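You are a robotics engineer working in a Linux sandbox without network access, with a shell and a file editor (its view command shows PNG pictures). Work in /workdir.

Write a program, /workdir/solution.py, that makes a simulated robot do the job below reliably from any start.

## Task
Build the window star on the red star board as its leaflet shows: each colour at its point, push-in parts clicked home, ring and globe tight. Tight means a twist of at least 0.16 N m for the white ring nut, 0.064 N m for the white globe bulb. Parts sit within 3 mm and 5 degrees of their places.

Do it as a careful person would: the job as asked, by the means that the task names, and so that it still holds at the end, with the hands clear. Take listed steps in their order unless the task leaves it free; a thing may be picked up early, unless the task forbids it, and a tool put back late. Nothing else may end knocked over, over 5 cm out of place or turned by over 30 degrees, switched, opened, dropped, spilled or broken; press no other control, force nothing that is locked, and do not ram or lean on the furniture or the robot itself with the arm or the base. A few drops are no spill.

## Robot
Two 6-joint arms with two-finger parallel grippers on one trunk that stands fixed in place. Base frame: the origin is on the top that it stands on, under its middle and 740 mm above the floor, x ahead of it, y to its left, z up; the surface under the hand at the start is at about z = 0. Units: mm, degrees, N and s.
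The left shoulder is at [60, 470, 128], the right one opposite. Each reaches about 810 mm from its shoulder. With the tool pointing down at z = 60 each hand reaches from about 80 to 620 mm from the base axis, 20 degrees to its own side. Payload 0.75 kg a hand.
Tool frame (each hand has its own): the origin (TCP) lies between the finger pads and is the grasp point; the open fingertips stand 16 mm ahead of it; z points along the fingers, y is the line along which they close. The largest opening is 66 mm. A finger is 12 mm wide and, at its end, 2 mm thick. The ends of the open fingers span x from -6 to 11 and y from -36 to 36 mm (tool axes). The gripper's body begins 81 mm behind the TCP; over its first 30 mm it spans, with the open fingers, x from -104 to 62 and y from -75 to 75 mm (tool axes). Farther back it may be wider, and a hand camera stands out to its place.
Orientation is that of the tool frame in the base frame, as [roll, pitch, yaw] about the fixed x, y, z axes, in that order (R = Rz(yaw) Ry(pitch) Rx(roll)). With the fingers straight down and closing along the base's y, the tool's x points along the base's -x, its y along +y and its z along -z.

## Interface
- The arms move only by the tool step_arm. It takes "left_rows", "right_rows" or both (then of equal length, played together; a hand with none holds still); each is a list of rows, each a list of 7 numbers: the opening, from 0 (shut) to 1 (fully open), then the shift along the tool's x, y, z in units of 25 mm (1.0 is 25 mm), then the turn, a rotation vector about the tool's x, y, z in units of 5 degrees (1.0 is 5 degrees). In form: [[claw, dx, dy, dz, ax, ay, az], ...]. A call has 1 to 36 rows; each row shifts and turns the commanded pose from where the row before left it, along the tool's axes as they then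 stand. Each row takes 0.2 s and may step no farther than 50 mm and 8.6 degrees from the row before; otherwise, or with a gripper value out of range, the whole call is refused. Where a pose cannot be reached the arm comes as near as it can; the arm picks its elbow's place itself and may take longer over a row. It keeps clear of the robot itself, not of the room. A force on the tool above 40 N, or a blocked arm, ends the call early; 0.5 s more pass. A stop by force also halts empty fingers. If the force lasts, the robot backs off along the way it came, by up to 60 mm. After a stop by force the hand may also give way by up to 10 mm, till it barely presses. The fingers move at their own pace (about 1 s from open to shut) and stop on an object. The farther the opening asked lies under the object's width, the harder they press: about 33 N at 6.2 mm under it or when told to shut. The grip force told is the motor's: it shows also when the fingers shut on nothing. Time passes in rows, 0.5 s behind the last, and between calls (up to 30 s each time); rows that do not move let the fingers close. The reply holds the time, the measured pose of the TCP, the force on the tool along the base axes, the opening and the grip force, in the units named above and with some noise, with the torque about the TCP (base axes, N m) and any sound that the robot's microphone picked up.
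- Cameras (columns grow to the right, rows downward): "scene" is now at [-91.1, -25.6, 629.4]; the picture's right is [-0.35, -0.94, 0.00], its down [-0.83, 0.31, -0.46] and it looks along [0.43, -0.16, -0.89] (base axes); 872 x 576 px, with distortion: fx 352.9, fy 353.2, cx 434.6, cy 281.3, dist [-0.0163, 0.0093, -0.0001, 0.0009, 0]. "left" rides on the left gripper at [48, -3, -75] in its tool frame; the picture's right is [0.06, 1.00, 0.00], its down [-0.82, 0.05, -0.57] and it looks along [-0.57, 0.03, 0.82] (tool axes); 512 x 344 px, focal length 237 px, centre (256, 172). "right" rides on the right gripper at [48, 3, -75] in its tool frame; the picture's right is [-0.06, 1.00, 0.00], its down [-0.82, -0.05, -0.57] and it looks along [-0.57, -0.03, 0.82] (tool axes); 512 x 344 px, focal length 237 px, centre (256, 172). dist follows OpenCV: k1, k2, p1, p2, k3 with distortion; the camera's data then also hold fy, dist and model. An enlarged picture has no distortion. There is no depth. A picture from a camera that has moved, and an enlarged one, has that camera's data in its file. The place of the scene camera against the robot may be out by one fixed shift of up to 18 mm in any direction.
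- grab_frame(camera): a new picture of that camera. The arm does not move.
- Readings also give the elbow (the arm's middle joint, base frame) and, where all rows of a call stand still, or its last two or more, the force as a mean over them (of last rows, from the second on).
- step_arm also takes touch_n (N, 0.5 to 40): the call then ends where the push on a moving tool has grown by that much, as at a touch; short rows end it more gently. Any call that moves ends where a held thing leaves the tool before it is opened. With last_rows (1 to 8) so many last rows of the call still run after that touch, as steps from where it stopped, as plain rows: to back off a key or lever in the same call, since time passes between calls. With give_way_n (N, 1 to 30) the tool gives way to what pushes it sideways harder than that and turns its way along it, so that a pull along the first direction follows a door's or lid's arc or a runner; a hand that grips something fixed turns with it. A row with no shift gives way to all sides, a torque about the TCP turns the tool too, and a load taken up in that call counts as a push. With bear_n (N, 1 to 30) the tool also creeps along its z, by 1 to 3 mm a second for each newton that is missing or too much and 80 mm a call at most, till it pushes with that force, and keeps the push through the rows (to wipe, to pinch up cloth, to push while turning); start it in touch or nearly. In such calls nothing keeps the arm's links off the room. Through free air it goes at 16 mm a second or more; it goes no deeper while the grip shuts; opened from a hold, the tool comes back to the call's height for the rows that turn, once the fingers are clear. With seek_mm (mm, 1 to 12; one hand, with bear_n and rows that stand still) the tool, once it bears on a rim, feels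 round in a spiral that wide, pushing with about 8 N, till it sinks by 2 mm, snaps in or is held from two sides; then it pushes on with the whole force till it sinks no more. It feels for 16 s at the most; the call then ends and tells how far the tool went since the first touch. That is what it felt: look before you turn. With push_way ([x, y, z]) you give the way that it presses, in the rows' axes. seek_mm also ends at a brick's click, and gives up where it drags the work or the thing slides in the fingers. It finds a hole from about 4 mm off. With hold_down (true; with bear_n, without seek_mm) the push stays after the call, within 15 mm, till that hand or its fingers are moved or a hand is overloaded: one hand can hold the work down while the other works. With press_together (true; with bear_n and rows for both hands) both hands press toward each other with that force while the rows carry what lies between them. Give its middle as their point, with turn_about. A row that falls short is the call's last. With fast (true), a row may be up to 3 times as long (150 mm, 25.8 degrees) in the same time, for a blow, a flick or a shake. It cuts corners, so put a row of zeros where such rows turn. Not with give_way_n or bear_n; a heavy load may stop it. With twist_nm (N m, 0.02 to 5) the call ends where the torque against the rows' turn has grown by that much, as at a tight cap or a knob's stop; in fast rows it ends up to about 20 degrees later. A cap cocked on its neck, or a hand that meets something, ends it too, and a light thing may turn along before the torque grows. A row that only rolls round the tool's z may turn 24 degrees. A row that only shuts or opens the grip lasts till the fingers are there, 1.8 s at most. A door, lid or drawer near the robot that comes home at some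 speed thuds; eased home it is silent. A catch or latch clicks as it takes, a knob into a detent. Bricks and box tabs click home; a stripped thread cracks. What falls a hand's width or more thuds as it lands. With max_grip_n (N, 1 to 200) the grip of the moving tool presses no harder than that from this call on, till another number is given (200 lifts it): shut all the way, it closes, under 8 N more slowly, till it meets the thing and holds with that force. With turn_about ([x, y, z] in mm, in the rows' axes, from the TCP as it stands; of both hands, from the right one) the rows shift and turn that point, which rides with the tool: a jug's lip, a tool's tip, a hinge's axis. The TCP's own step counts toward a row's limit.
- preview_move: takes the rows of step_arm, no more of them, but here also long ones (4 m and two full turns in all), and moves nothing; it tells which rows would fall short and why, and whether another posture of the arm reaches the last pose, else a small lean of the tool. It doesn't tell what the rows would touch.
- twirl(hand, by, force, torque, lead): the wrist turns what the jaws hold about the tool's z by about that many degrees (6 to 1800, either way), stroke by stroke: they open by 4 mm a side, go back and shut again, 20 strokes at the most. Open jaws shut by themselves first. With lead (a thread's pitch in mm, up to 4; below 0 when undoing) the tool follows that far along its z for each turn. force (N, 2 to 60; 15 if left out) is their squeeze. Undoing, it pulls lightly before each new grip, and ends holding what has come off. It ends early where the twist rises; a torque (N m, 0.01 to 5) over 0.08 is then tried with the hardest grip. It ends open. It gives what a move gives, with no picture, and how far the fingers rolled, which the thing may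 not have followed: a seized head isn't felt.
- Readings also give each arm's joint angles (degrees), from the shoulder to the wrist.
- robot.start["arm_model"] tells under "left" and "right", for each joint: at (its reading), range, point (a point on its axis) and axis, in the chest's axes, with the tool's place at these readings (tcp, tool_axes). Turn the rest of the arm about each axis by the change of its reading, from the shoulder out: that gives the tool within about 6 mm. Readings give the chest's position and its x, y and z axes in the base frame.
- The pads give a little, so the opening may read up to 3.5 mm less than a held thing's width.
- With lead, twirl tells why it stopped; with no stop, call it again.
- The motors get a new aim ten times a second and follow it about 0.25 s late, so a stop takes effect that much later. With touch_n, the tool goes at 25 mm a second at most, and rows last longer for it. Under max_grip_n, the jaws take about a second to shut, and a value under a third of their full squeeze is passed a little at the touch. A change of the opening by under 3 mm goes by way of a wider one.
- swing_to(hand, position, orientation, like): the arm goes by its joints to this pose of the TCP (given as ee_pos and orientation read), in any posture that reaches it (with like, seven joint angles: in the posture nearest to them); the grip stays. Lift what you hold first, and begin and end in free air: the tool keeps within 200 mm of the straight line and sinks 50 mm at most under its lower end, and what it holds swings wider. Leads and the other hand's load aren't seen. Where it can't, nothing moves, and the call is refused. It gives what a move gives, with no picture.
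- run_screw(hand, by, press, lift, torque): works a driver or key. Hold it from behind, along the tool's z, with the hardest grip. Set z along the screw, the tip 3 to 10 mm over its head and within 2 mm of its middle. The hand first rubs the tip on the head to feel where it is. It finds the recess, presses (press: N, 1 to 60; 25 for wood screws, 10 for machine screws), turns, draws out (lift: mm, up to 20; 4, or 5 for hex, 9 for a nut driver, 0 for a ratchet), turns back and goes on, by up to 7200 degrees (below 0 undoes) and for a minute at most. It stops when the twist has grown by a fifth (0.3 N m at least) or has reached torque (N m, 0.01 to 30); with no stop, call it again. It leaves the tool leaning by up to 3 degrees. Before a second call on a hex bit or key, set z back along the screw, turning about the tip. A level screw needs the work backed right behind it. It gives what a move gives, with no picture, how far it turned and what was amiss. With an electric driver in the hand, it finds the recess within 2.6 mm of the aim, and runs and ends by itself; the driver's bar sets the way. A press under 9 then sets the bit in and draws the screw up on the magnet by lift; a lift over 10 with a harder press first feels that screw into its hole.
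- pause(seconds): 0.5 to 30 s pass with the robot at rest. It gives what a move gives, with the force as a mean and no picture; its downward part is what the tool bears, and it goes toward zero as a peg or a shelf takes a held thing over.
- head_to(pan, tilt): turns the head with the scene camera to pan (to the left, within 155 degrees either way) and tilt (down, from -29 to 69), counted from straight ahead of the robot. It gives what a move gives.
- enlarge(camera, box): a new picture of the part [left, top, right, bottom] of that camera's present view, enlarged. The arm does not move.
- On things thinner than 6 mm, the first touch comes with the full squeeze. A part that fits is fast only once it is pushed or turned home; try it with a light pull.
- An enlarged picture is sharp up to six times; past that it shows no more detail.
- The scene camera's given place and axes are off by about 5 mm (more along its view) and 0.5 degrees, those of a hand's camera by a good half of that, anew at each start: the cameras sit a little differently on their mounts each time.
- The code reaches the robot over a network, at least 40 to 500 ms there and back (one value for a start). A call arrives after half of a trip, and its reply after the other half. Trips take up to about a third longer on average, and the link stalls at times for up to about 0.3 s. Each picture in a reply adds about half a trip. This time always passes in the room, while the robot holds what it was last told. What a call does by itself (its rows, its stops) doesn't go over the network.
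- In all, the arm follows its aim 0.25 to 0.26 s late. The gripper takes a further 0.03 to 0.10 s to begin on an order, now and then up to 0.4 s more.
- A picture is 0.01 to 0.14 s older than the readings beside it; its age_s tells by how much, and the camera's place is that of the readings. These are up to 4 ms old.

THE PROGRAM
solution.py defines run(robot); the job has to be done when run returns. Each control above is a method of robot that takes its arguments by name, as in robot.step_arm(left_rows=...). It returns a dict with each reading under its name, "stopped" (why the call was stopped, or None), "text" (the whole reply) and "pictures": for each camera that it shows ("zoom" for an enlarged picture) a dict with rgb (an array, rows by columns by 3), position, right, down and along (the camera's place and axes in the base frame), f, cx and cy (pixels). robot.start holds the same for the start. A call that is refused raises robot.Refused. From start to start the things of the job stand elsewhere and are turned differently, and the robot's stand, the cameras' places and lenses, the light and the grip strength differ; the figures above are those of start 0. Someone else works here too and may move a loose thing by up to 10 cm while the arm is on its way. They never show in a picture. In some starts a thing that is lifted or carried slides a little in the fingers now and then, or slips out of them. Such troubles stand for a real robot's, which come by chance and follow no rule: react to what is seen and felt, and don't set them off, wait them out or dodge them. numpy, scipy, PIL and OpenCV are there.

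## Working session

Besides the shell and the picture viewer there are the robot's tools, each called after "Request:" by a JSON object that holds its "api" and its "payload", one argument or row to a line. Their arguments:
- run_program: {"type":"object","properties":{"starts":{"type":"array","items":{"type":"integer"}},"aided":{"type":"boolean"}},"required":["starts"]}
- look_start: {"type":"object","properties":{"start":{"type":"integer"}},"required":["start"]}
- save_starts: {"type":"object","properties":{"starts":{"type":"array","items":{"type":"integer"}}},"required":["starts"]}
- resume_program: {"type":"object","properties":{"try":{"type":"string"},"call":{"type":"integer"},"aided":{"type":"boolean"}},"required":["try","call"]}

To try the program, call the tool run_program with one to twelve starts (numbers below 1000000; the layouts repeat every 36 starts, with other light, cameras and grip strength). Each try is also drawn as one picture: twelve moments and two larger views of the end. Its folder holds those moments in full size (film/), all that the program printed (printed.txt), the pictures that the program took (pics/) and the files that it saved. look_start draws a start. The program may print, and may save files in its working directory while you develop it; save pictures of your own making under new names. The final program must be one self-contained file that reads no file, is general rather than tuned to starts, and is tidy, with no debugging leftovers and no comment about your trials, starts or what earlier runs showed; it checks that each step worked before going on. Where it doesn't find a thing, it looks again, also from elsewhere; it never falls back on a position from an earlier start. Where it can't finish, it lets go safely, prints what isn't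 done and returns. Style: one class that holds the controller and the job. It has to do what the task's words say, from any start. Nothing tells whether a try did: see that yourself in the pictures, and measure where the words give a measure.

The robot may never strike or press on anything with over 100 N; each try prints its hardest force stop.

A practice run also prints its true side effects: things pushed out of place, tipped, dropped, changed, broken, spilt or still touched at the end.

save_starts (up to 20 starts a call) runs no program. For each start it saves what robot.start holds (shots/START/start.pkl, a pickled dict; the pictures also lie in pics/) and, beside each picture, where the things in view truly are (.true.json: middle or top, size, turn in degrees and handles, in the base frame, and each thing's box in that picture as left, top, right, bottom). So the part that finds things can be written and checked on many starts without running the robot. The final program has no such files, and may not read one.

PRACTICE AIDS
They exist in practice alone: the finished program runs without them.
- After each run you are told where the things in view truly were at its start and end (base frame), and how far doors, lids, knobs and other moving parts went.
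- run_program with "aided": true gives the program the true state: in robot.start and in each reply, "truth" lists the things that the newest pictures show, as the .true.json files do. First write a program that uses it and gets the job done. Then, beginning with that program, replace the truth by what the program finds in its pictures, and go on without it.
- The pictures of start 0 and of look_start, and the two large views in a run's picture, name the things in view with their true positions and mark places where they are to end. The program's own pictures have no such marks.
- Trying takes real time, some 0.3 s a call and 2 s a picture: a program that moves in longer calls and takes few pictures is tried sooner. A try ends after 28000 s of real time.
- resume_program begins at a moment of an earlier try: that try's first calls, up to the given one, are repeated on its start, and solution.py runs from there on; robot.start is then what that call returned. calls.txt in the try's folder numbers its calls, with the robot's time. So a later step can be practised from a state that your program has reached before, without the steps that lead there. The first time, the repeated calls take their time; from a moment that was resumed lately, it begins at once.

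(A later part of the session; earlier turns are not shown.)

```bash
cd /workdir && cat src/f_plan.py src/fb_find.py
```

```text
# ---------------------------------------------------------------- keeping clear

# Boxes (x, y, z ranges) round the gripper's half with y > 0: rail, camera stalk, motor, housing, wrist.
BODY = np.array([((-28, 21), (0, 75), (-97, -68)), ((20, 63), (0, 13), (-98, -73)), ((-47, 12), (0, 22), (-135, -85)),
                 ((-127, -45), (0, 25), (-140, -96)), ((-42, 42), (0, 42), (-225, -130))], float)
# The bench in the board's frame: bulb rack, globe stand, fuse rest, basket; where the leaflets and the wall begin.
BLOCKS = np.array([((109, 131), (-411, -155), (0, 23.5)), ((22, 52), (-411, -375), (0, 23.5)),
                   ((-104, -90), (164, 171), (0, 21)), ((-104, -90), (191, 198), (0, 21)), ((-150, 200), (445, 800), (0, 150))])
LEAFLET_FOOT, LEAFLET_END, LEAFLET_LEAN, WALL = 172.0, -480.0, 30.0, -562.0


def balls_of(kind, pose):
    balls = SHAPES[kind]["balls"]
    return np.c_[carry(pose, balls[:, :3]), balls[:, 3]]


def finger_boxes(opening):
    depths = (0, 3, 7, 12, 18, 26, 38, 86)
    return np.array([((max(-1.2 - 0.37 * far, -31), 8.6 + 0.24 * far),
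                      (opening / 2 + 0.1 * near, opening / 2 + min(2 + 0.44 * far, 28)), (16 - far, 16 - near))
                     for near, far in zip(depths, depths[1:])])


def box_gaps(boxes, points):
    """The distance from each point to the nearest box; below zero inside one."""
    beyond = np.maximum(boxes[:, None, :, 0] - points, points - boxes[:, None, :, 1])
    return (np.linalg.norm(np.maximum(beyond, 0), axis=2) + np.minimum(beyond.max(axis=2), 0)).min(axis=0)


def box_points(boxes):
    """The corners of these boxes and of their mirror images."""
    corners = np.concatenate([boxes[:, (0, 1, 2), ends] for ends in itertools.product((0, 1), repeat=3)])
    return np.r_[corners, corners * [1, -1, 1]]


def beyond_star(points):
    """How far points in the board's frame lie outside its outline."""
    angle = np.radians(np.abs(wrapped(np.degrees(np.arctan2(points[..., 1], points[..., 0])), 72)))
    radius = np.hypot(points[..., 0], points[..., 1])
    return np.maximum(0.438 * (radius * np.cos(angle) - 125) + 0.899 * radius * np.sin(angle), radius - 125)


def beyond_mat(points):
    low, high = np.min(MAT, axis=0), np.max(MAT, axis=0)
    return np.maximum(low - points[..., :2], points[..., :2] - high).max(axis=-1)


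def floor_gaps(room, points):
    """The distance of points from the table, the mat and the deck (the board, later the gold star)."""
    points = carry(inverse(room["board"]), points)
    height = points[:, 2]
    return np.min([height, np.maximum(beyond_mat(points), height - MAT_TOP),
                   np.maximum(beyond_star(points), height - room["deck"])], axis=0)


def furniture_gaps(room, points):
    """The distance of points from the blocks, the leaflets, the wall and the robot's posts."""
    local = carry(inverse(room["board"]), points)
    facing = turn(Y * LEAFLET_LEAN) @ -X
    gaps = [box_gaps(BLOCKS, local), local[:, 1] - WALL,
            np.maximum((local - X * LEAFLET_FOOT) @ facing, LEAFLET_END - local[:, 1])]
    for x, y, radius, height in room["posts"]:
        gaps.append(np.maximum(np.hypot(points[:, 0] - x, points[:, 1] - y) - radius, points[:, 2] - height))
    return np.min(gaps, axis=0)


def clearance(room, tool, boxes):
    """The room that these boxes of the gripper have: to the floor, and to everything else."""
    points = carry(tool, box_points(boxes))
    balls = carry(inverse(tool), room["balls"][:, :3])
    balls[:, 1] = np.abs(balls[:, 1])
    near = ((balls > boxes[:, :, 0].min(axis=0) - 30) & (balls < boxes[:, :, 1].max(axis=0) + 30)).all(axis=1)
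    to_balls = (box_gaps(boxes, balls[near]) - room["balls"][near, 3]).min(initial=25)
    return floor_gaps(room, points).min(), min(furniture_gaps(room, points).min(), to_balls)


def load_clearance(room, balls):
    """The room that a carried thing has."""
    points, others = balls[:, :3], room["balls"]
    others = others[((others[:, :3] > points.min(axis=0) - 35) & (others[:, :3] < points.max(axis=0) + 35)).all(axis=1)]
    gaps = (np.linalg.norm(points[:, None] - others[:, :3], axis=2) - others[:, 3]).min(axis=1, initial=30)
    return (np.min([gaps, floor_gaps(room, points), furniture_gaps(room, points)], axis=0) - balls[:, 3]).min()


def strain(arm, joints):
    """How awkward a posture is; infinite where the arm cannot hold it."""
    if joints is None:
        return math.inf
    spare = np.minimum(joints - arm["range"][:, 0], arm["range"][:, 1] - joints).min()
    bend = joints[2] - arm["crook"]
    if spare < 5 or bend < 20 or joints[4] < 14:
        return math.inf
    return (2 * ramp(spare, 15, 5) + 6 * ramp(bend, 60, 20) ** 2 + 3 * ramp(joints[4], 40, 14) ** 2
            + abs(joints[3]) / 60 + abs(joints[5]) / 200)


def grip_pose(height, spin, tilt, pinch):
    """The tool's pose in a part's frame: pinching its axis at a height, leaning from it by tilt."""
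    return pose_of(Z * height, turn(Z * spin) @ turn(Y * -tilt) @ DOWN) @ pose_of(-pinch)


def hover_over(tool, share=1.0):
    return shifted(tool, share * (25 * Z - 20 * tool[:3, 2]))


def pose_cost(room, arm, tools, opening):
    """How awkward and how tight a row of tool poses is; infinite if one of them will not do."""
    cost = max(strain(arm, joints_for(arm, tool)) for tool in (*tools[:2], tools[-1]))
    body, fingers = math.inf, math.inf
    for tool in tools:
        if math.isinf(cost) or body < 7 or fingers < 1:
            return math.inf
        body = min(body, *clearance(room, tool, BODY))
        floor, aside = clearance(room, tool, finger_boxes(opening))
        fingers = min(fingers, aside if floor > -0.5 else floor)
    if body < 7 or fingers < 1:
        return math.inf
    return cost + 8 * ramp(body, 22, 7) ** 2 + 10 * ramp(fingers, 9, 1) ** 2


def raised(arm, joints, height):
    """A posture with the tool lifted to a height, and drawn in as far as that takes."""
    tool = tool_at(arm, joints)
    inward = unit((arm["shoulder"] - tool[:3, 3]) * [1, 1, 0])
    for distance in range(0, 200, 15):
        lifted = joints_for(arm, shifted(tool, Z * max(height - tool[2, 3], 0) + inward * distance))
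        if strain(arm, lifted) < math.inf and lifted[2] > min(joints[2], 50) - 1:
            return lifted
    return joints


def route(room, arm, start, goal, opening, load):
    """The postures by which the arm gets clear from one to another; load holds balls in the tool's frame."""
    def gap(joints):
        tool = tool_at(arm, joints)
        gaps = [*clearance(room, tool, BODY), *clearance(room, tool, finger_boxes(opening))]
        if load is not None:
            gaps.append(load_clearance(room, np.c_[carry(tool, load[:, :3]), load[:, 3]]))
        return min(gaps)

    def shortfall(stops):
        worst = 0.0
        for first, second in zip(stops, stops[1:]):
            count = math.ceil((np.abs(second - first) * [1, 1, 1, 0.5, 0.5, 0.3]).max() / 2.5) + 1
            for joints in np.linspace(first, second, count + 1)[1:]:
                wanted = min(22, *(own - 1 + 1.5 * np.abs(joints - end).max() for end, own in ends))
                worst = max(worst, wanted - gap(joints))
        return worst

    ends, best = [(start, gap(start)), (goal, gap(goal))], None
    for height, tucked in ((0, False), (115, False), (170, False), (230, False), (170, True), (0, True)):
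        stops = [start, raised(arm, start, height), raised(arm, goal, height), goal]
        if tucked:
            stops[2:2] = [np.array([max(end[0], 12), -15, 100, 0, 95, end[5]]) for end in (start, goal)]
        lacking = shortfall(stops)
        if best is None or lacking < best[0] - 1:
            best = lacking, stops[1:]
        if lacking <= 0:
            break
    return best[1]


def grip_choices(grips, poses):
    """The tool poses, none too slanted, that hold a part in these poses, as (cost, spin, tool, pose)."""
    choices = []
    for spin, grip in grips:
        for pose in poses:
            tool = pose @ grip
            if tool[2, 2] < -0.45 and abs(tool[2, 1]) < 0.3:
                choices.append(((angle_between(tool[:3, 2], -Z) / 25) ** 2 + 10 * abs(tool[2, 1]), spin, tool, pose))
    return choices


@functools.cache
def grips_at(kind, tilt):
    hold = HOLDS[kind]
    return [(spin, grip_pose(hold["height"], spin, tilt, hold["pinch"])) for spin in range(0, 360, 12)]


def best_choice(room, arm, choices, opening, lift):
    """The cheapest of these grips that the arm can take, hover over and lift by `lift`."""
    best = (math.inf, None, None)
    strained = [(cost + strain(arm, joints_for(arm, tool)), cost, tool, pose) for cost, _, tool, pose in choices]
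    for bound, cost, tool, pose in sorted(strained, key=lambda choice: choice[0]):
        if bound >= best[0] - 0.1:
            break
        cost += pose_cost(room, arm, [tool, hover_over(tool), hover_over(tool, 0.5), shifted(tool, Z * lift)], opening)
        cost += 3 * sum(np.abs(step_between(tool, failed)).max() < 14 for failed in room["failed"])
        if cost < best[0]:
            best = cost, tool, pose
    return best


def plan_transfer(room, arm, kind, pose, goals, lift):
    """The best way to take a part to one of its goal poses without a change of grip."""
    hold, options = HOLDS[kind], []
    for tilt in hold["tilts"]:
        takes = grip_choices(grips_at(kind, tilt), [pose])
        sets = grip_choices(grips_at(kind, tilt), goals) if takes else []
        blind = 4 * (abs(tilt - CAMERA_TILT) < hold["blind"])
        for spin in range(0, 72, 12) if kind == "star" else [None]:
            pair = [[choice for choice in choices if spin in (None, choice[1] % 72)] for choices in (takes, sets)]
            if all(pair):
                options.append((blind + sum(min(choice[0] for choice in choices) for choices in pair), blind, *pair))
    best = {"cost": math.inf}
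    for bound, blind, takes, sets in sorted(options, key=lambda option: option[0]):
        if bound >= best["cost"]:
            break
        take_cost, take, _ = best_choice(room, arm, takes, hold["opening"], 40)
        if take_cost + blind < best["cost"]:
            set_cost, put, goal = best_choice(room, arm, sets, hold["opening"], lift)
            if blind + take_cost + set_cost < best["cost"]:
                best = {"cost": blind + take_cost + set_cost, "grip": inverse(pose) @ take, "put": put, "goal": goal}
    return best


def plan_put(room, arm, goals, lift):
    """The best way to set the held part on one of its goal poses, as (cost, tool, pose)."""
    kind = arm["part"]["kind"]
    grips = [(spin, pose_of(0 * X, turn(Z * spin)) @ inverse(arm["held"])) for spin in range(0, 360, 72 if kind == "star" else 12)]
    return best_choice(room, arm, grip_choices(grips, goals), HOLDS[kind]["opening"], lift)


def plan_look(room, arm, point, distance):
    """A pose of the tool whose camera looks steeply down on a point; None if there is none."""
    choices = []
    for yaw, tilt in itertools.product(range(0, 360, 30), (-30, -15, 0, 20)):
        rotation = turn(Z * yaw) @ turn(Y * -tilt) @ DOWN
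        camera = pose_of(0 * X, rotation) @ arm["mount"]
        tool = pose_of(point - distance * camera[:3, 2] - camera[:3, 3], rotation)
        line = point - np.arange(35, distance, 10)[:, None] * camera[:3, 2]
        hidden = load_clearance(room, np.c_[line, np.full(len(line), 10)]) < 0
        choices.append(((angle_between(camera[:3, 2], -Z) / 35) ** 2 + 4 * hidden, yaw, tool, None))
    return best_choice(room, arm, choices, FULL_OPENING, 0)[1]


def stopovers(room, kind):
    """Where and how a part can be put down for a new grip, as (pose when let go, pose at rest)."""
    def crowding(spot):
        gap = np.linalg.norm(room["balls"][:, :2] - spot[:2], axis=1).min() - SHAPES[kind]["radius"]
        return -min(gap, 55)

    tilts = {"star": (0,), "nut": (0,), "cup": (0, 68), "fuse": (90,), "holder": (0, 98), "sleeve": (0, 96), "globe": (70,)}
    pairs = []
    for spot in sorted(carry(room["board"], SPOTS), key=crowding)[:1 if kind == "star" else 2]:
        for tilt in tilts.get(kind, (86,)):
            for yaw in range(0, 360, 45) if tilt else [0]:
                rotation = turn(Z * yaw) @ turn(Y * tilt)
                pose = pose_of(spot - Z * (SHAPES[kind]["hull"] @ rotation[2]).min(), rotation)
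                pairs.append((pose, pose_of(spot + Z * 7) if kind == "cup" else pose))
    return pairs


def seated(kind, pose, seats):
    """The pose in a seat that takes the least turning from this one."""
    seat = max(seats, key=lambda seat: seat[:3, 2] @ pose[:3, 2])
    rotation = lean(pose[:3, 2], seat[:3, 2]) @ pose[:3, :3]
    if kind == "star":
        rotation = turn(Z * wrapped(bearing(seat[:3, 0]) - bearing(rotation[:, 0]), 72)) @ rotation
    return pose_of(seat[:3, 3], rotation)


# ---------------------------------------------------------------- finding parts

# The colour that gives a part away, the share of its outline that usually shows, and the angles
# from the upright at which it rests by itself and at which it may lean on something.
LOOKS = {
    "star": ("gold", 0.9, (0,), ()),
    "globe": ("white", 1.1, (0, 70, 180), (125,)),
    "holder": ("white", 0.65, (0, 98, 180), (75,)),
    "nut": ("white", 0.68, (0,), (30, 55, 90)),
    **{colour: (colour, 0.66, (0, 86), (45, 72, 100)) for colour in BULB_COLOURS},
    "sleeve": ("green", 0.78, (0, 96, 180), (70, 120)),
    "cup": ("silver", 0.58, (0, 180), (22, 45, 90, 150)),
    "fuse": ("glass", 1.0, (90,), (55, 125)),
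}


def off_bench(room, points):
    """How far points lie beyond the table's free top: behind the leaflets, the walls or the basket."""
    local = carry(inverse(room["board"]), points)
    x, y = local[..., 0], local[..., 1]
    behind = np.minimum((local - X * LEAFLET_FOOT) @ turn(Y * LEAFLET_LEAN) @ X, y - LEAFLET_END + 10)
    return np.max([behind, WALL - y, y - 435, -440 - x, x - 365], axis=0)


def rests(room, kind, pose, eye):
    """The pose slid along the line of sight onto each level, as (how far it floats or cuts in, pose); the best first."""
    hull, ray, found = carry(pose, SHAPES[kind]["hull"]), pose[:3, 3] - eye, []
    foot = hull[hull[:, 2] < hull[:, 2].min() + 2].mean(axis=0)
    for level in (room["deck"], MAT_TOP, 0.0):
        shift = ray * (level - hull[:, 2].min()) / min(ray[2], -1)
        gaps = floor_gaps(room, np.r_[[foot], hull] + shift)
        found.append((max(gaps[0], -gaps.min()), shifted(pose, shift)))
    return sorted(found, key=lambda rest: rest[0])


def edge_maps(view):
    """For each of eight directions, how near each pixel is to an edge that faces that way."""
    if "edges" not in view["maps"]:
        smooth = cv2.GaussianBlur(view["rgb"], (0, 0), 0.6)
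        right, down = cv2.Sobel(smooth, -1, 1, 0, scale=1 / 8), cv2.Sobel(smooth, -1, 0, 1, scale=1 / 8)
        doubled = ((right + 1j * down) ** 2).sum(axis=2)
        strength = ramp(np.sqrt(np.abs(doubled)) / (12 + 0.15 * smooth.mean(axis=2)), 0.08, 0.35) * (view["cover"] == 0)
        maps = [(strength * np.maximum(np.cos(np.angle(doubled) - math.tau * k / 8), 0) ** 2).astype(np.float32)
                for k in range(8)]
        view["maps"]["edges"] = np.array([cv2.GaussianBlur(edges, (0, 0), 0.8) for edges in maps])
    return view["maps"]["edges"]


def seeds_of(view, colour, open_ground):
    """The pixels round which a colour gathers, the strongest first."""
    blur, least = {"gold": (25, 0.4), "silver": (3, 0.08), "glass": (3, 0.3)}.get(colour, (4, 0.3))
    shade = cv2.GaussianBlur(colour_map(view, colour) * (open_ground & (view["cover"] == 0)), (0, 0), blur)
    pixels = np.argwhere((shade > least) & (shade == cv2.dilate(shade, np.ones((21, 21)))))
    return [pixel[::-1] for pixel in sorted(pixels, key=lambda pixel: -shade[tuple(pixel)])[:14]]


def ways_to_rest(kind, tilts):
    if kind == "star":
        return [turn(Z * yaw) for yaw in range(0, 72, 4)]
    span = 180 if kind == "fuse" else 360
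    return [turn(Z * yaw) @ turn(Y * tilt) for tilt in tilts
            for yaw in np.linspace(0, span, round(17 * math.sin(math.radians(tilt))) + 1, False)]


def guesses_at(view, kind, seed, rotations):
    """For each rotation, the pose near a seed that suits a coarse view best, with its score; the best first."""
    edges, width = edge_maps(view), view["rgb"].shape[1]
    shifts, guesses = np.array(list(itertools.product(range(-22, 23, 2), repeat=2))), []

    def pick(maps, pixels, layers=0):
        places = np.round(pixels).astype(int) @ [1, width] + layers * edges[0].size
        return maps.take(places + (shifts @ [1, width])[:, None], mode="clip")

    for rotation in rotations:
        pose = pose_of(seed, rotation)
        points, tangents, normals, colours = outline(SHAPES[kind], carry(inverse(pose), view["pose"][:3, 3]))
        pixels = project(view, carry(pose, points))
        across = across_edges(view, carry(pose, points), tangents @ rotation.T, normals @ rotation.T)
        hits = pick(edges, pixels, np.round(np.arctan2(across[:, 1], across[:, 0]) * 16 / math.tau).astype(int) % 8)
        scores, painted = hits.mean(axis=1), (colours != "inner") & (colours != "any")
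        for colour in set(colours[painted]):
            inside, outside = (pick(colour_map(view, colour), (pixels + way * across)[colours == colour]) for way in (-2.5, 2.5))
            scores += 0.6 * (inside - 0.5 * outside).sum(axis=1) / painted.sum()
        if kind == "globe":
            scores += (hits[:, ~painted] - 0.15).sum(axis=1) / 80
        centre = on_level(view, project(view, seed) + shifts[scores.argmax()], seed[2])
        guesses.append((scores.max(), pose_of(centre, rotation)))
    return sorted(guesses, key=lambda guess: -guess[0])


def merit(view, kind, found):
    """How well a fit shows that the part is there: about 1 for a part in plain sight."""
    if found["count"] < 15:
        return 0.0
    edges, matched, pose = found["edges"], found["matched"], found["pose"]
    painted = (edges["colours"] != "inner") & (edges["colours"] != "any")
    sides = np.round(np.arctan2(*edges["across"].T) * 6 / math.tau).astype(int) % 6
    score = np.average(matched, weights=1 / (np.bincount(sides)[sides] + 8))
    if kind == "fuse":
        aside = unit(np.cross(pose[:3, 2], pose[:3, 3] - view["pose"][:3, 3]))
        spots = [[carry(pose, Z * z) + aside * y for y in (-6, -1.8, 0, 1.8, 6)] for z in (-20, *range(-14, 15, 2), 20)]
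        glass = sample(colour_map(view, "glass"), project(view, spots))
        bar = glass[1:-1, 1:4].max(axis=1).mean() - glass[:, [0, 4]].mean() - 0.7 * glass[[0, -1], 1:4].mean()
        score = ramp(bar, 0.2, 1) * ramp(glass[4:-4, 1:4].mean(), 0.2, 0.6) * (0.8 + 0.4 * score)
    elif kind == "cup":
        disc = [heading(angle) * radius for angle in range(0, 360, 15) for radius in (10, 13, 16)]
        score *= ramp(sample(colour_map(view, "silver"), project(view, carry(pose, disc))).mean(), 0.01, 0.08)
    elif painted.any():
        if kind == "globe":
            score = matched[painted].mean() + max((matched[~painted] - 0.3).sum() / 120, -0.03)
        inside = edges["pixels"] - 2 * edges["scale"][:, None] * edges["across"]
        fill = [sample(colour_map(view, colour), inside[edges["colours"] == colour]) for colour in set(edges["colours"][painted])]
        score *= ramp(np.concatenate(fill).mean(), 0.1, 0.5)
    return score * ramp(len(painted) / edges["total"], 0.3, 0.7) / LOOKS[kind][1]


def settle(room, view, kind, pose):
    """Fits a guess to the view."""
    eye, tilt = view["pose"][:3, 3], angle_between(Z, pose[:3, 2])
    lean_doubt = 12 if round(tilt) in LOOKS[kind][3] else 0.3 if abs(pose[2, 2]) > 0.995 or kind == "fuse" else 5
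    finest = max(spreads_for(kind)[-1], 1.3 / scale_at(view, pose[:3, 3]))
    for spreads in ([3, 2, 1.5, 1.2], [1.2, finest]):
        found = fit([view], SHAPES[kind], rests(room, kind, pose, eye)[0][1], [5, 5, 1.5, lean_doubt, lean_doubt, 12], spreads)
        pose = found["pose"]
    tilt = angle_between(Z, pose[:3, 2])
    if kind != "star":
        pose = axis_pose(pose[:3, 3], Z if tilt < 8 else -Z if tilt > 172 else pose[:3, 2])
    score = merit(view, kind, found) + 0.08 * any(abs(tilt - rest) < 8 for rest in LOOKS[kind][2])
    hull = carry(pose, SHAPES[kind]["hull"])
    score *= ramp(off_bench(room, hull).max(), 16, 8)
    levels = rests(room, kind, pose, eye)
    score *= 1 - 0.2 * ramp(levels[0][0], 2.5, 6)
    if kind == "fuse" and abs(tilt - 90) > 8 and (abs(tilt - 90) > 48 or floor_gaps(room, pose[None, :3, 3])[0] > 8):
        score *= 0.5
    return {"kind": kind, "pose": levels[0][1], "merit": score, "placed": False,
            "others": [other for misfit, other in levels[1:] if misfit < 3.5]}


def recognise(room, view, kind, ray, tilts):
    """The best fit of a part near a line of sight."""
    eye, reach = view["pose"][:3, 3], {"star": 190, "fuse": 44}.get(kind, 62)
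    seed = eye + ray * (8 + 0.8 * SHAPES[kind]["high"] * (kind != "fuse") - eye[2]) / min(ray[2], -0.1)
    guesses = guesses_at(cut(view, seed, reach, 62 / reach), kind, seed, ways_to_rest(kind, tilts))
    fine, fits, best = cut(view, seed, reach, min(scale_at(view, seed), 2.5)), [], {"merit": 0.0}
    for rank, (score, pose) in enumerate(guesses):
        if score < max(0.25, guesses[0][0] - 0.15) or best["merit"] > 1.05:
            break
        if rank < (2 if best["merit"] < 0.45 else 8 if best["merit"] < 0.9 else 4) or pose[2, 2] > 0.99 and kind != "star":
            fits.append(settle(room, fine, kind, pose))
            best = max(fits, key=lambda part: part["merit"])
    for part in fits:
        if part["merit"] > max(best["merit"] - 0.25, 0.5) and all(differ(kind, part["pose"], pose) for pose in (best["pose"], *best["others"])):
            best["others"].append(part["pose"])
    return best


def differ(kind, first, second):
    """Whether two poses of a part call for different grips."""
    angle = angle_between(first[:3, 2], second[:3, 2])
    return np.linalg.norm(first[:3, 3] - second[:3, 3]) > 6 or (min(angle, 180 - angle) if kind == "fuse" else angle) > 10


def in_full_view(view, part):
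    return in_picture(view, project(view, carry(part["pose"], SHAPES[part["kind"]]["hull"])), 0).all()


def find_parts(room, view, kinds, known):
    """The parts of these kinds that a view shows in full, apart from the known ones; upright ones are tried first."""
    view = dict(view, cover=view["cover"].copy())
    for part in known:
        if part["kind"] != "star":
            cover_up(view, SHAPES[part["kind"]], part["pose"], 2)
    small, parts = shrunk(view, min(0.8 / scale_at(view, middle_of(view)), 1)), []
    pixels = np.indices(small["cover"].shape)[::-1].transpose(1, 2, 0)
    low, high = ((off_bench(room, points) < -3) & (scale_at(view, points) > 0.5)
                 for points in (on_level(small, pixels, 6), on_level(small, pixels, 50)))
    for upright in (True, False):
        for colour in dict.fromkeys(LOOKS[kind][0] for kind in LOOKS if kind in kinds):
            for pixel in seeds_of(small, colour, low if colour in ("white", "silver", "glass") else high):
                if small["cover"][pixel[1], pixel[0]]:
                    continue
                best = max((recognise(room, view, kind, rays_of(small, pixel), (LOOKS[kind][2] + LOOKS[kind][3])[:1 if upright else None])
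                            for kind in kinds if LOOKS[kind][0] == colour), key=lambda part: part["merit"])
                D.seen.append((colour, upright, on_level(small, pixel, 15), best))  #dev
                if best["merit"] > (0.98 if upright else 0.55) and not any(overlap(best, other) for other in known):
                    parts += [best] * bool(in_full_view(view, best))
                    for picture in (view, small) * bool(best["merit"] > 0.75):
                        cover_up(picture, SHAPES[best["kind"]], best["pose"], 2)
    return distinct(parts)


def distinct(parts):
    """The best of each group of finds that claim one place, the best first."""
    parts = sorted(parts, key=lambda part: -part["merit"])
    return [part for rank, part in enumerate(parts) if not any(overlap(part, other) for other in parts[:rank])]


def overlap(part, other):
    return np.linalg.norm(part["pose"][:3, 3] - other["pose"][:3, 3]) < 12
```

```bash
cd /workdir && cat src/g_control.py src/h_job.py
```

```text
# ---------------------------------------------------------------- the job


class Trouble(Exception):
    """A step did not work out."""


class StarBuilder:
    """The controller and the job."""

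    def __init__(self, robot):
        self.robot = robot
        self.reading = robot.start
        self.arms = {hand: new_arm(robot.start, hand) for hand in SIDE}
        self.balance = {camera: np.ones(3) for camera in ("scene", *SIDE)}
        self.overview = None
        self.scene_fix = np.eye(4)
        self.board = None
        self.parts = []
        self.failed = []
        self.sounds = ""

    # ------------------------------------------------------------ moving

    def call(self, control, **arguments):
        try:
            reply = getattr(self.robot, control)(**arguments)
        except self.robot.Refused as refusal:
            raise Trouble(str(refusal)) from refusal
        self.sounds += str(reply.get("heard") or "")
        if "clock" in reply:
            self.reading = reply
            for hand, arm in self.arms.items():
                arm["read"] = read_pose(reply, hand)
        D.call(self, control, arguments, reply)  #dev
        return reply

    def joints(self, hand):
        return backward(self.arms[hand], self.arms[hand]["read"])

    def tool(self, hand):
        return tool_at(self.arms[hand], self.joints(hand))

    def width(self, hand):
        return self.reading[f"{hand}_gripper_width"]

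    def load(self, hand):
        """What the shoulder joint bears beyond the arm's weight, as an upward force on the tool."""
        arm, force = self.arms[hand], np.array(self.reading[f"{hand}_wrist_force"])
        wrist = carry(arm["read"], -Z * arm["hand"]) - arm["shoulder"]
        return force[2] - force[:2] @ wrist[:2] * wrist[2] / (wrist[:2] @ wrist[:2])

    def follow(self, hand, path, pace, free=True, rest=0, **options):
        """Drives the joints through a list of readings at up to `pace` mm a row.

        Each joint is aimed ahead by its friction. `free` says that the move ends in free air,
        where the slack of the joints can be measured anew.
        """
        arm, last = self.arms[hand], self.joints(hand)
        aims = [arm["aim"]]
        for joints in path:
            arm["lead"] = np.clip(arm["lead"] + (joints - last) / 0.1, -1, 1)
            start, end, last = aims[-1], forward(arm, joints + arm["slack"] + arm["lead"] * FRICTION), joints
            step = step_between(start, end)
            count = math.ceil(max(np.linalg.norm(step[:3]) / pace, np.linalg.norm(step[3:]) / 8.4, 1))
            aims += [moved(start, step * (k + 1) / count) for k in range(count)]
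        aims += aims[-1:] * rest
        for first in range(0, len(aims) - 1, 36):
            part = aims[first:first + 37]
            steps = [inverse(start) @ end for start, end in zip(part, part[1:])]
            rows = [np.r_[arm["opening"] / FULL_OPENING, step[:3, 3] / 25, turn_of(step) / 5].tolist() for step in steps]
            stopped = self.call("step_arm", **{f"{hand}_rows": rows}, **options)["stopped"]
            if stopped:
                self.forget_aim(hand)
                raise Trouble(stopped)
        arm["aim"] = aims[-1]
        if free:
            self.learn_slack(hand, last)

    def learn_slack(self, hand, wanted):
        arm = self.arms[hand]
        arm["slack"] = np.clip(arm["slack"] + wanted - self.joints(hand), USUAL_SLACK - 2, USUAL_SLACK + 2)
        self.forget_aim(hand)

    def forget_aim(self, hand):
        """Reckons the aim anew from where the arm rests."""
        arm = self.arms[hand]
        arm["aim"] = forward(arm, self.joints(hand) + arm["slack"] + arm["lead"] * FRICTION)

    def move(self, hand, goal, pace=20, **options):
        """Moves the tool along a straight line."""
        start = self.tool(hand)
        step = step_between(start, goal)
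        count = math.ceil(max(np.linalg.norm(step[:3]) / (0.8 * pace), np.linalg.norm(step[3:]) / 7, 1))
        path = [joints_for(self.arms[hand], moved(start, step * (k + 1) / count)) for k in range(count)]
        if any(joints is None for joints in path):
            raise Trouble("out of reach")
        self.follow(hand, path, pace, **options)

    def swing(self, hand, stops):
        """Moves the joints evenly from posture to posture."""
        arm, path = self.arms[hand], [self.joints(hand)]
        for stop in stops:
            poses = [forward(arm, joints) for joints in np.linspace(path[-1], stop, 9)]
            steps = np.array([step_between(first, second) for first, second in zip(poses, poses[1:])])
            rows = max(np.linalg.norm(steps[:, :3], axis=1).max() / 4.5, np.linalg.norm(steps[:, 3:], axis=1).max())
            path += list(np.linspace(path[-1], stop, math.ceil(rows - 0.01) + 1)[1:])
        self.follow(hand, path[1:], 48, rest=1)

    def roll(self, hand, degrees, pace, rest=0, **options):
        """Turns the last joint alone; tells whether a twist stopped it."""
        arm, count = self.arms[hand], max(math.ceil(abs(degrees) / pace), 1)
        rows = [[arm["opening"] / FULL_OPENING, 0, 0, 0, 0, 0, angle / 5] for angle in [degrees / count] * count + [0] * rest]
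        stopped = self.call("step_arm", **{f"{hand}_rows": rows}, **options)["stopped"]
        arm["aim"] = arm["read"] if stopped else arm["aim"] @ pose_of(0 * X, turn(Z * degrees))
        return bool(stopped)

    def room(self, without=None):
        """All that the hands have to keep clear of."""
        balls = [balls_of(part["kind"], part["pose"]) for part in self.parts if part is not without]
        posts = [(0, 0, 55, 700)]
        for arm in self.arms.values():
            x, y, _ = arm["shoulder"] + arm["errors"][9:12]
            posts += [(x, y, 106, 10), (x, y, 68, 80), (x, y, 50, 150)]
        edge = [carry(self.board, [LEAFLET_FOOT, LEAFLET_END, 0] + turn(Y * LEAFLET_LEAN) @ Z * up) for up in range(0, 310, 15)]
        studs = [carry(self.board, pin + Z * 30) for pin in (*PINS, 0 * X)]
        balls += [(*point, 7) for point in edge + studs] + [(*carry(self.board, (-40, y, 30)), 3) for y in (14, -14)]
        covered = any(part["kind"] == "star" and part["placed"] for part in self.parts)
        return {"board": self.board, "deck": STAR_TOP if covered else BOARD_TOP, "posts": posts, "balls": np.vstack(balls),
                "failed": self.failed}

    def travel(self, hand, goal):
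        """Takes the tool, and what it holds, to a pose by a clear way."""
        arm, joints = self.arms[hand], joints_for(self.arms[hand], goal)
        if joints is None:
            raise Trouble("out of reach")
        part = arm["part"]
        load = None if part is None else balls_of(part["kind"], arm["held"])
        self.swing(hand, route(self.room(part), arm, self.joints(hand), joints, max(self.width(hand), arm["opening"]), load))

    def grip(self, hand, opening, squeeze=200):
        self.arms[hand]["opening"] = float(np.clip(opening, 0, FULL_OPENING))
        rows = [[self.arms[hand]["opening"] / FULL_OPENING, 0, 0, 0, 0, 0, 0]]
        self.call("step_arm", **{f"{hand}_rows": rows}, max_grip_n=squeeze)

    def lower(self, hand, goal, point, tolerance, rounds=3):
        """Brings the tool down in short steps, steering a point that rides with it onto its place.

        The joints stick when they change direction, so they are kept going one way.
        """
        def miss():
            return carry(goal, point) - carry(self.tool(hand), point)

        for attempt in range(rounds):
            if attempt or miss()[2] > -12:
                self.move(hand, shifted(goal, Z * 18))
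            self.move(hand, shifted(goal, Z * 7), 8, rest=1)
            self.arms[hand]["drags"].append(self.load(hand))
            for height in (5, 3.4, 2, 0.8, -0.2):
                self.move(hand, shifted(self.tool(hand), miss() + Z * height), rest=1)
                D.note('  lower', miss())  #dev
                if height <= 2 and np.linalg.norm(miss()[:2]) < tolerance + 0.2 * attempt:
                    return

    # ------------------------------------------------------------ looking

    def zoom(self, camera, view, centre, radius):
        """An enlarged picture of a ball round a point."""
        size = np.array(view["rgb"].shape[1::-1])
        pixels = project(view, centre + radius * np.r_[view["pose"][:3, :2].T, -view["pose"][:3, :2].T])
        half = size / 2 * np.clip((np.ptp(pixels, axis=0) / size).max(), 1 / 6, 1)
        middle = np.clip(project(view, centre), half, size - half)
        box = [round(value) for value in (*(middle - half), *(middle + half))]
        return self.call("enlarge", camera=camera, box=box)["pictures"]["zoom"]

    def turn_head(self, pan, tilt):
        self.call("head_to", pan=pan, tilt=tilt)
        self.overview = self.call("grab_frame", camera="scene")["pictures"]["scene"]

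    def scene_view(self, centre, radius):
        wide = make_view(self.overview, self.scene_fix @ picture_pose(self.overview))
        picture = self.zoom("scene", wide, centre, radius)
        return make_view(picture, self.scene_fix @ picture_pose(picture), self.balance["scene"])

    def hand_view(self, hand, centre=None, radius=None):
        """A picture from a hand's camera, enlarged round a point if one is given."""
        arm = self.arms[hand]
        if centre is None:
            picture = self.call("grab_frame", camera=hand)["pictures"][hand]
        else:
            wide = make_view(arm["picture"], self.tool(hand) @ true_mount(arm))
            picture = self.zoom(hand, wide, centre, radius)
        arm["read"] = shifted(picture_pose(picture), -arm["camera_shift"]) @ inverse(arm["mount"])
        view = make_view(picture, self.tool(hand) @ true_mount(arm), self.balance[hand])
        view["cover"] = finger_cover(view, self.tool(hand), self.width(hand))
        return view

    def rebalance(self, camera, view):
        gains = white_balance(view["rgb"])
        if gains is not None:
            self.balance[camera] = self.balance[camera] * gains
            view.update(rgb=view["rgb"] * gains.astype(np.float32), maps={})

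    def find_board(self):
        """Finds the board, and levels the scene camera by it."""
        self.turn_head(-15, 52)
        view = make_view(self.overview, picture_pose(self.overview))
        self.rebalance("scene", view)
        patches = blobs(cv2.morphologyEx(colour_map(view, "board"), cv2.MORPH_CLOSE, np.ones((3, 3))) > 0.5, 300)
        for patch in patches[:3]:
            centre = on_level(view, patch, BOARD_TOP).mean(axis=0)
            close = self.scene_view(centre, 170)
            self.rebalance("scene", close)
            found = max((fit([close], BOARD, pose_of(centre - Z * BOARD_TOP, turn(Z * yaw)), [20, 20, 20, 1, 1, 15],
                             [8, 6, 4, 2, 1, 1]) for yaw in (0, -20, 20)), key=lambda found: found["count"])
            if found["share"] < 0.5:
                continue
            views = [close] + [self.scene_view(carry(found["pose"], Y * side), 190) for side in (300, -300)]
            found = fit(views, BOARD_AND_MAT, found["pose"], [20, 20, 20, 1, 1, 3], [4, 2, 1, 1, 0.6, 0.6])
            self.board = pose_of(found["pose"][:3, 3] * [1, 1, 0], turn(Z * bearing(found["pose"][:3, 0])))
            self.scene_fix = self.board @ inverse(found["pose"])
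            D.note('board', found["pose"][:3, 3], turn_of(found["pose"]), found["share"])  #dev
            return
        raise Trouble("the star board is not in sight")

    def sight_board(self, hand, view, doubt=1.0):
        """Where this hand's camera sees the board; None if it does not."""
        arm = self.arms[hand]
        spreads = [spread for spread in (8, 5, 3, 2) if spread <= 2 * doubt] + [1, 0.6, 0.6]
        found = fit([view], BOARD, self.board, doubt * np.array([3, 3, 3, 0.7, 0.7, 0.7]), spreads)
        D.note('sight', step_between(self.board, found["pose"]), found["share"], found["count"])  #dev
        if found["share"] < 0.5 or found["count"] < 30:
            return None
        seen = inverse(view["pose"]) @ found["pose"]
        arm["sightings"].append({"joints": self.joints(hand), "seen": seen,
                                 "weight": weight_of(found, [0.4, 0.4, 0.4, 0.15, 0.15, 0.15])})
        for _ in range(2):
            calibrate(arm, self.board)
        view["pose"] = self.tool(hand) @ true_mount(arm)
        return view["pose"] @ seen

    def sight_fingers(self, hand, view):
        """Measures where the camera sits on the hand."""
        arm = self.arms[hand]
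        inside = dict(view, pose=true_mount(arm), cover=0 * view["cover"])
        found = fit([inside], finger_drawing(self.width(hand)), np.eye(4), [3, 3, 3, 0.3, 0.3, 0.3], [3, 2, 1, 0.5, 0.4])
        D.note('fingers', step_between(np.eye(4), found["pose"]), found["share"])  #dev
        if found["share"] > 0.6:
            arm["sightings"].append({"joints": None, "seen": inverse(inside["pose"]) @ found["pose"],
                                     "weight": weight_of(found, [0.2, 0.2, 0.2, 0.2, 0.2, 0.2])})
            calibrate(arm, self.board)
            view["pose"] = self.tool(hand) @ true_mount(arm)
            view["cover"] = finger_cover(view, self.tool(hand), self.width(hand))

    def calibrate_arm(self, hand):
        """Looks at the board from several sides."""
        arm = self.arms[hand]
        outward = bearing(self.board[:3, 3] - arm["shoulder"])
        beyond = max(np.linalg.norm((self.board[:3, 3] - arm["shoulder"])[:2]) - 500, 0)
        for back, height, tilt, roll in ((0, 150, 0, 0), (20, 125, 5, -70), (-30, 110, 0, 70), (130, 125, 20, 0)):
            position = self.board[:3, 3] - heading(outward) * (back + 0.35 * beyond) + Z * height
            rotation = turn(Z * outward) @ turn(Y * -(tilt + 0.14 * beyond)) @ DOWN @ turn(Z * roll)
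            self.travel(hand, pose_of(position, rotation))
            view = self.hand_view(hand)
            self.rebalance(hand, view)
            self.sight_fingers(hand, view)
            self.sight_board(hand, view, 6 if len(arm["sightings"]) < 4 else 2)

    def park(self, hand):
        """Takes an arm out of the head camera's sight and out of the other arm's way."""
        arm = self.arms[hand]
        goal = pose_of(arm["shoulder"] + [190, 0, 200], DOWN)
        if self.board is None:
            self.swing(hand, [joints_for(arm, goal)])
        elif np.abs(step_between(self.tool(hand), goal)).max() > 25:
            self.travel(hand, goal)

    def use(self, hand):
        self.park("left" if hand == "right" else "right")
        if not self.arms[hand]["sightings"]:
            self.calibrate_arm(hand)

    def loose(self, kind):
        return [part for part in self.parts if part["kind"] == kind and not part["placed"]]

    def doubts(self, part):
        """How often a grip has failed at this part's place."""
        return sum(np.linalg.norm(carry(tool, PINCH) - part["pose"][:3, 3]) < 18 for tool in self.failed)

    def survey(self):
        """Looks the bench over with the head camera until all loose parts are accounted for."""
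        for hand in self.arms:
            self.park(hand)
        self.parts = [part for part in self.parts if part["placed"]]
        wanted = Counter(place["kind"] for place in STEPS) - Counter(part["kind"] for part in self.parts)
        room, found, shift = self.room(), [], 25 * heading(140 * len(self.failed)) * bool(self.failed)
        for tile, radius in [((10, 290, 20), 240), *((tile, 140) for tile in TILES), ((0, 0, 20), 300)]:
            sure = [part for part in found if part["merit"] > 0.88]
            kinds = [kind for kind in wanted - Counter(part["kind"] for part in sure) if (kind == "star") == (radius > 200)]
            if kinds:
                view = self.scene_view(carry(self.board, tile) + shift, radius)
                D.dump('tile', view)  #dev
                seen = find_parts(room, view, kinds, self.parts + sure)
                for part in seen:
                    part["merit"] -= 0.1 * max(self.doubts(part) - 1, 0)
                found = distinct(found + seen)
        for part in found:
            wanted[part["kind"]] -= 1
            if wanted[part["kind"]] >= 0 or part["merit"] > 0.88:
                self.parts.append(part)
        D.parts(self)  #dev

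    def look_round(self, kind, point, distance, radius):
        """Looks for a part round a point with the nearer hand's camera; returns it, or None."""
        hand = "right" if point[1] < 60 else "left"
        tool = plan_look(self.room(), self.arms[hand], point, distance)
        if tool is None:
            return None
        self.use(hand)
        self.arms[hand]["opening"] = FULL_OPENING
        self.travel(hand, tool)
        view = self.hand_view(hand, point, radius)
        seen = find_parts(self.room(), view, [kind], [part for part in self.parts if part["placed"] or part["kind"] != kind])
        D.note('round', kind, point, [(round(p["merit"], 2), p["pose"][:3, 3], D.err(kind, p["pose"])) for p in seen]); D.dump('round_' + kind, view, pose=seen[0]["pose"] if seen else pose_of(point))  #dev
        return max(seen, key=lambda part: part["merit"] - np.linalg.norm(part["pose"][:3, 3] - point) / 200, default=None)

    def search(self, kind, last_seen):
        """Looks for a part with the head camera, then with the hands' cameras."""
        self.survey()
        if any(part["merit"] > 0.65 and self.doubts(part) < 3 for part in self.loose(kind)):
            return
        points = [carry(self.board, (x, y, 20)) for x in (100, -50, -200) for y in range(-480, 400, 165)]
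        for point in [last_seen, *sorted(points, key=lambda point: np.linalg.norm(point - last_seen))]:
            part = self.look_round(kind, point * [1, 1, 0] + Z * 25, 270, 125)
            if part and part["merit"] > 0.7:
                self.parts = [other for other in self.parts if other["placed"] or not overlap(part, other)] + [part]
                if self.doubts(part) < 3 or part["merit"] > 0.88:
                    return

    # ------------------------------------------------------------ taking and placing

    def close_view(self, hand, kind, centre, margin):
        """A hand's picture that a part fills."""
        shape = SHAPES[kind]
        if kind == "star":
            return self.hand_view(hand)
        return self.hand_view(hand, centre, max(shape["high"], shape["radius"]) + margin)

    def look_at(self, hand, part):
        """Measures a loose part from close by; tells whether it lies where it was thought to."""
        kind, pose = part["kind"], part["pose"]
        view = self.close_view(hand, kind, pose[:3, 3], 16)
        lean_doubt = 0.3 if pose[2, 2] > 0.995 else 5
        found = fit([view], SHAPES[kind], pose, [4, 4, 1, lean_doubt, lean_doubt, 8], spreads_for(kind))
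        D.note('look', step_between(pose, found["pose"]), found["share"], D.err(kind, found["pose"])); D.dump('look_' + kind, view, pose=found["pose"])  #dev
        if found["share"] < 0.3:
            return False
        part["pose"] = found["pose"]
        return True

    def take(self, hand, part, grip):
        arm, hold = self.arms[hand], HOLDS[part["kind"]]
        arm["opening"] = hold["opening"]
        self.travel(hand, hover_over(part["pose"] @ grip))
        if not self.look_at(hand, part):
            raise Trouble("it is not where it was")
        tool = part["pose"] @ grip
        self.move(hand, shifted(tool, Z * 14))
        self.lower(hand, tool, hold["pinch"], 1.0, 1)
        self.move(hand, shifted(self.tool(hand), carry(tool, hold["pinch"]) - carry(self.tool(hand), hold["pinch"])), free=False)
        self.grip(hand, 0, 8)
        arm["held"] = inverse(self.tool(hand)) @ part["pose"]
        self.grip(hand, 0)
        arm["part"] = part
        D.note('grip', self.width(hand), step_between(inverse(grip), arm["held"]), D.err(part["kind"], part["pose"]))  #dev
        if self.width(hand) < 0.5 * hold["width"]:
            arm["part"] = None
            self.move(hand, hover_over(self.tool(hand)))
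            raise Trouble("the fingers shut on nothing")
        self.move(hand, shifted(self.tool(hand), Z * 40))

    def measure_held(self, hand, view):
        """Finds how the part sits in the fingers, where it may have slid or turned."""
        arm = self.arms[hand]
        kind, best = arm["part"]["kind"], None
        inside, pinch = dict(view, pose=true_mount(arm)), pose_of(HOLDS[kind]["pinch"])
        if kind != "star":
            inside["cover"] = 0 * view["cover"]
        for angle in (0, 12, -12, 25, -25, 40, -40):
            start = pinch @ pose_of(0 * X, turn(Y * angle)) @ inverse(pinch) @ arm["held"]
            found = fit([inside], SHAPES[kind], start, [3, 2, 2, 4, 8, 4], spreads_for(kind))
            if best is None or found["share"] > best["share"] + 0.02:
                best = found
            if best["share"] > 0.5 and angle < 0:
                break
        D.note('held', step_between(arm["held"], best["pose"]), best["share"], D.err(kind, self.tool(hand) @ best["pose"])); D.dump('held_' + kind, inside, pose=best["pose"], prior=arm["held"])  #dev
        arm["held"] = best["pose"]

    def sight_place(self, hand, place, put):
        """Measures the held part and its place with the same camera; returns how far the place seems shifted."""
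        arm, kind = self.arms[hand], place["kind"]
        hover = shifted(put, Z * (place["entry"] + 22))
        if place["socket"] is None:
            self.travel(hand, hover)
            view, seat = self.hand_view(hand), place["poses"][0][:3, 3]
            board = None if kind == "star" else self.sight_board(hand, view)
            if kind != "star":
                view = self.close_view(hand, kind, (self.tool(hand) @ arm["held"])[:3, 3], 10)
            self.measure_held(hand, view)
            return np.zeros(3) if board is None else carry(board, seat) - carry(self.board, seat)
        shape, centre = place["socket"][0], carry(self.board, place["socket"][1])
        aside = unit((centre - carry(hover, CAMERA_MOUNT)) * [1, 1, 0]) * (1.6 * SHAPES[kind]["radius"] - 11)
        self.travel(hand, shifted(hover, aside))
        view = self.close_view(hand, kind, 0.75 * (self.tool(hand) @ arm["held"])[:3, 3] + 0.25 * centre, 16)
        self.measure_held(hand, view)
        cover_up(view, SHAPES[kind], self.tool(hand) @ arm["held"])
        found = max((fit([view], shape, pose_of(centre + shift), [2, 2, 0.5, 0.5, 0.5, 0.1], [1, 0.6, 0.4, 0.25, 0.2], pose_of(centre))
                     for shift in (0 * X, *(1.5 * heading(angle) for angle in range(0, 360, 60)))),
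                    key=lambda found: found["count"])
        D.note('mouth', found["pose"][:3, 3] - centre, found["share"], found["count"]); D.dump('mouth_' + kind, view, pose=found["pose"], shape=shape)  #dev
        return found["pose"][:3, 3] - centre if found["count"] > 25 else np.zeros(3)

    def press(self, hand, goal, tip, entry, force):
        """Slides the held part down to its seat; returns how far above it the part stopped.

        Where the part resists, the joints are aimed so that the push goes straight down.
        """
        def height():
            return (carry(self.tool(hand), tip) - carry(goal, tip))[2]

        arm, push = self.arms[hand], 0.0
        drag = np.median(arm["drags"][-7:])
        for _ in range(50):
            before = height()
            joints = joints_for(arm, shifted(goal, Z * (before - (5 if 8 < before < entry - 5 else 2.5))))
            self.follow(hand, [joints + give(arm, joints) * push], 48, free=False)
            load, moving = self.load(hand) - drag, before - height() > 0.8
            D.note('  push', push, carry(self.tool(hand), tip) - carry(goal, tip), load, self.sounds, D.near(arm["part"]["kind"], goal @ arm["held"]))  #dev
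            if "snap" in self.sounds or "click" in self.sounds:
                break
            if moving:
                push = min(push, max(load - 1, 0))
                if load < 1.5 and height() > entry:
                    self.learn_slack(hand, joints)
            elif load > (force if height() < 7 else LIGHT):
                break
            elif load > 1.5:
                push += 2 if push < 6 else 4
            else:
                arm["slack"][1] += 0.25
        return height()

    def ease(self, hand):
        """Takes the push off."""
        self.follow(hand, [self.joints(hand)], 15, free=False)

    def insert(self, hand, place, put):
        """Sets the held part on its place and pushes it home; tells whether it got there."""
        arm, kind = self.arms[hand], place["kind"]
        for attempt in range(4):
            shift = self.sight_place(hand, place, put)
            seats = [shifted(self.board @ pose, shift) for pose in place["poses"]]
            goal = seated(kind, put @ arm["held"], seats) @ inverse(arm["held"])
            tip = carry(arm["held"], Z * (0 if kind == "fuse" else SHAPES[kind]["low"]))
            self.lower(hand, shifted(goal, Z * (place["entry"] + 2)), tip, 0.6)
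            self.sounds = ""
            height = self.press(hand, goal, tip, place["entry"], place["force"])
            self.ease(hand)
            if height < 5:
                return True
            self.move(hand, shifted(self.tool(hand), Z * (place["entry"] + 15 - height)))
        return False

    def release(self, hand):
        arm = self.arms[hand]
        arm["part"]["pose"] = self.tool(hand) @ arm["held"]
        self.grip(hand, HOLDS[arm["part"]["kind"]]["opening"])
        arm["part"] = None
        self.move(hand, hover_over(self.tool(hand)))
```

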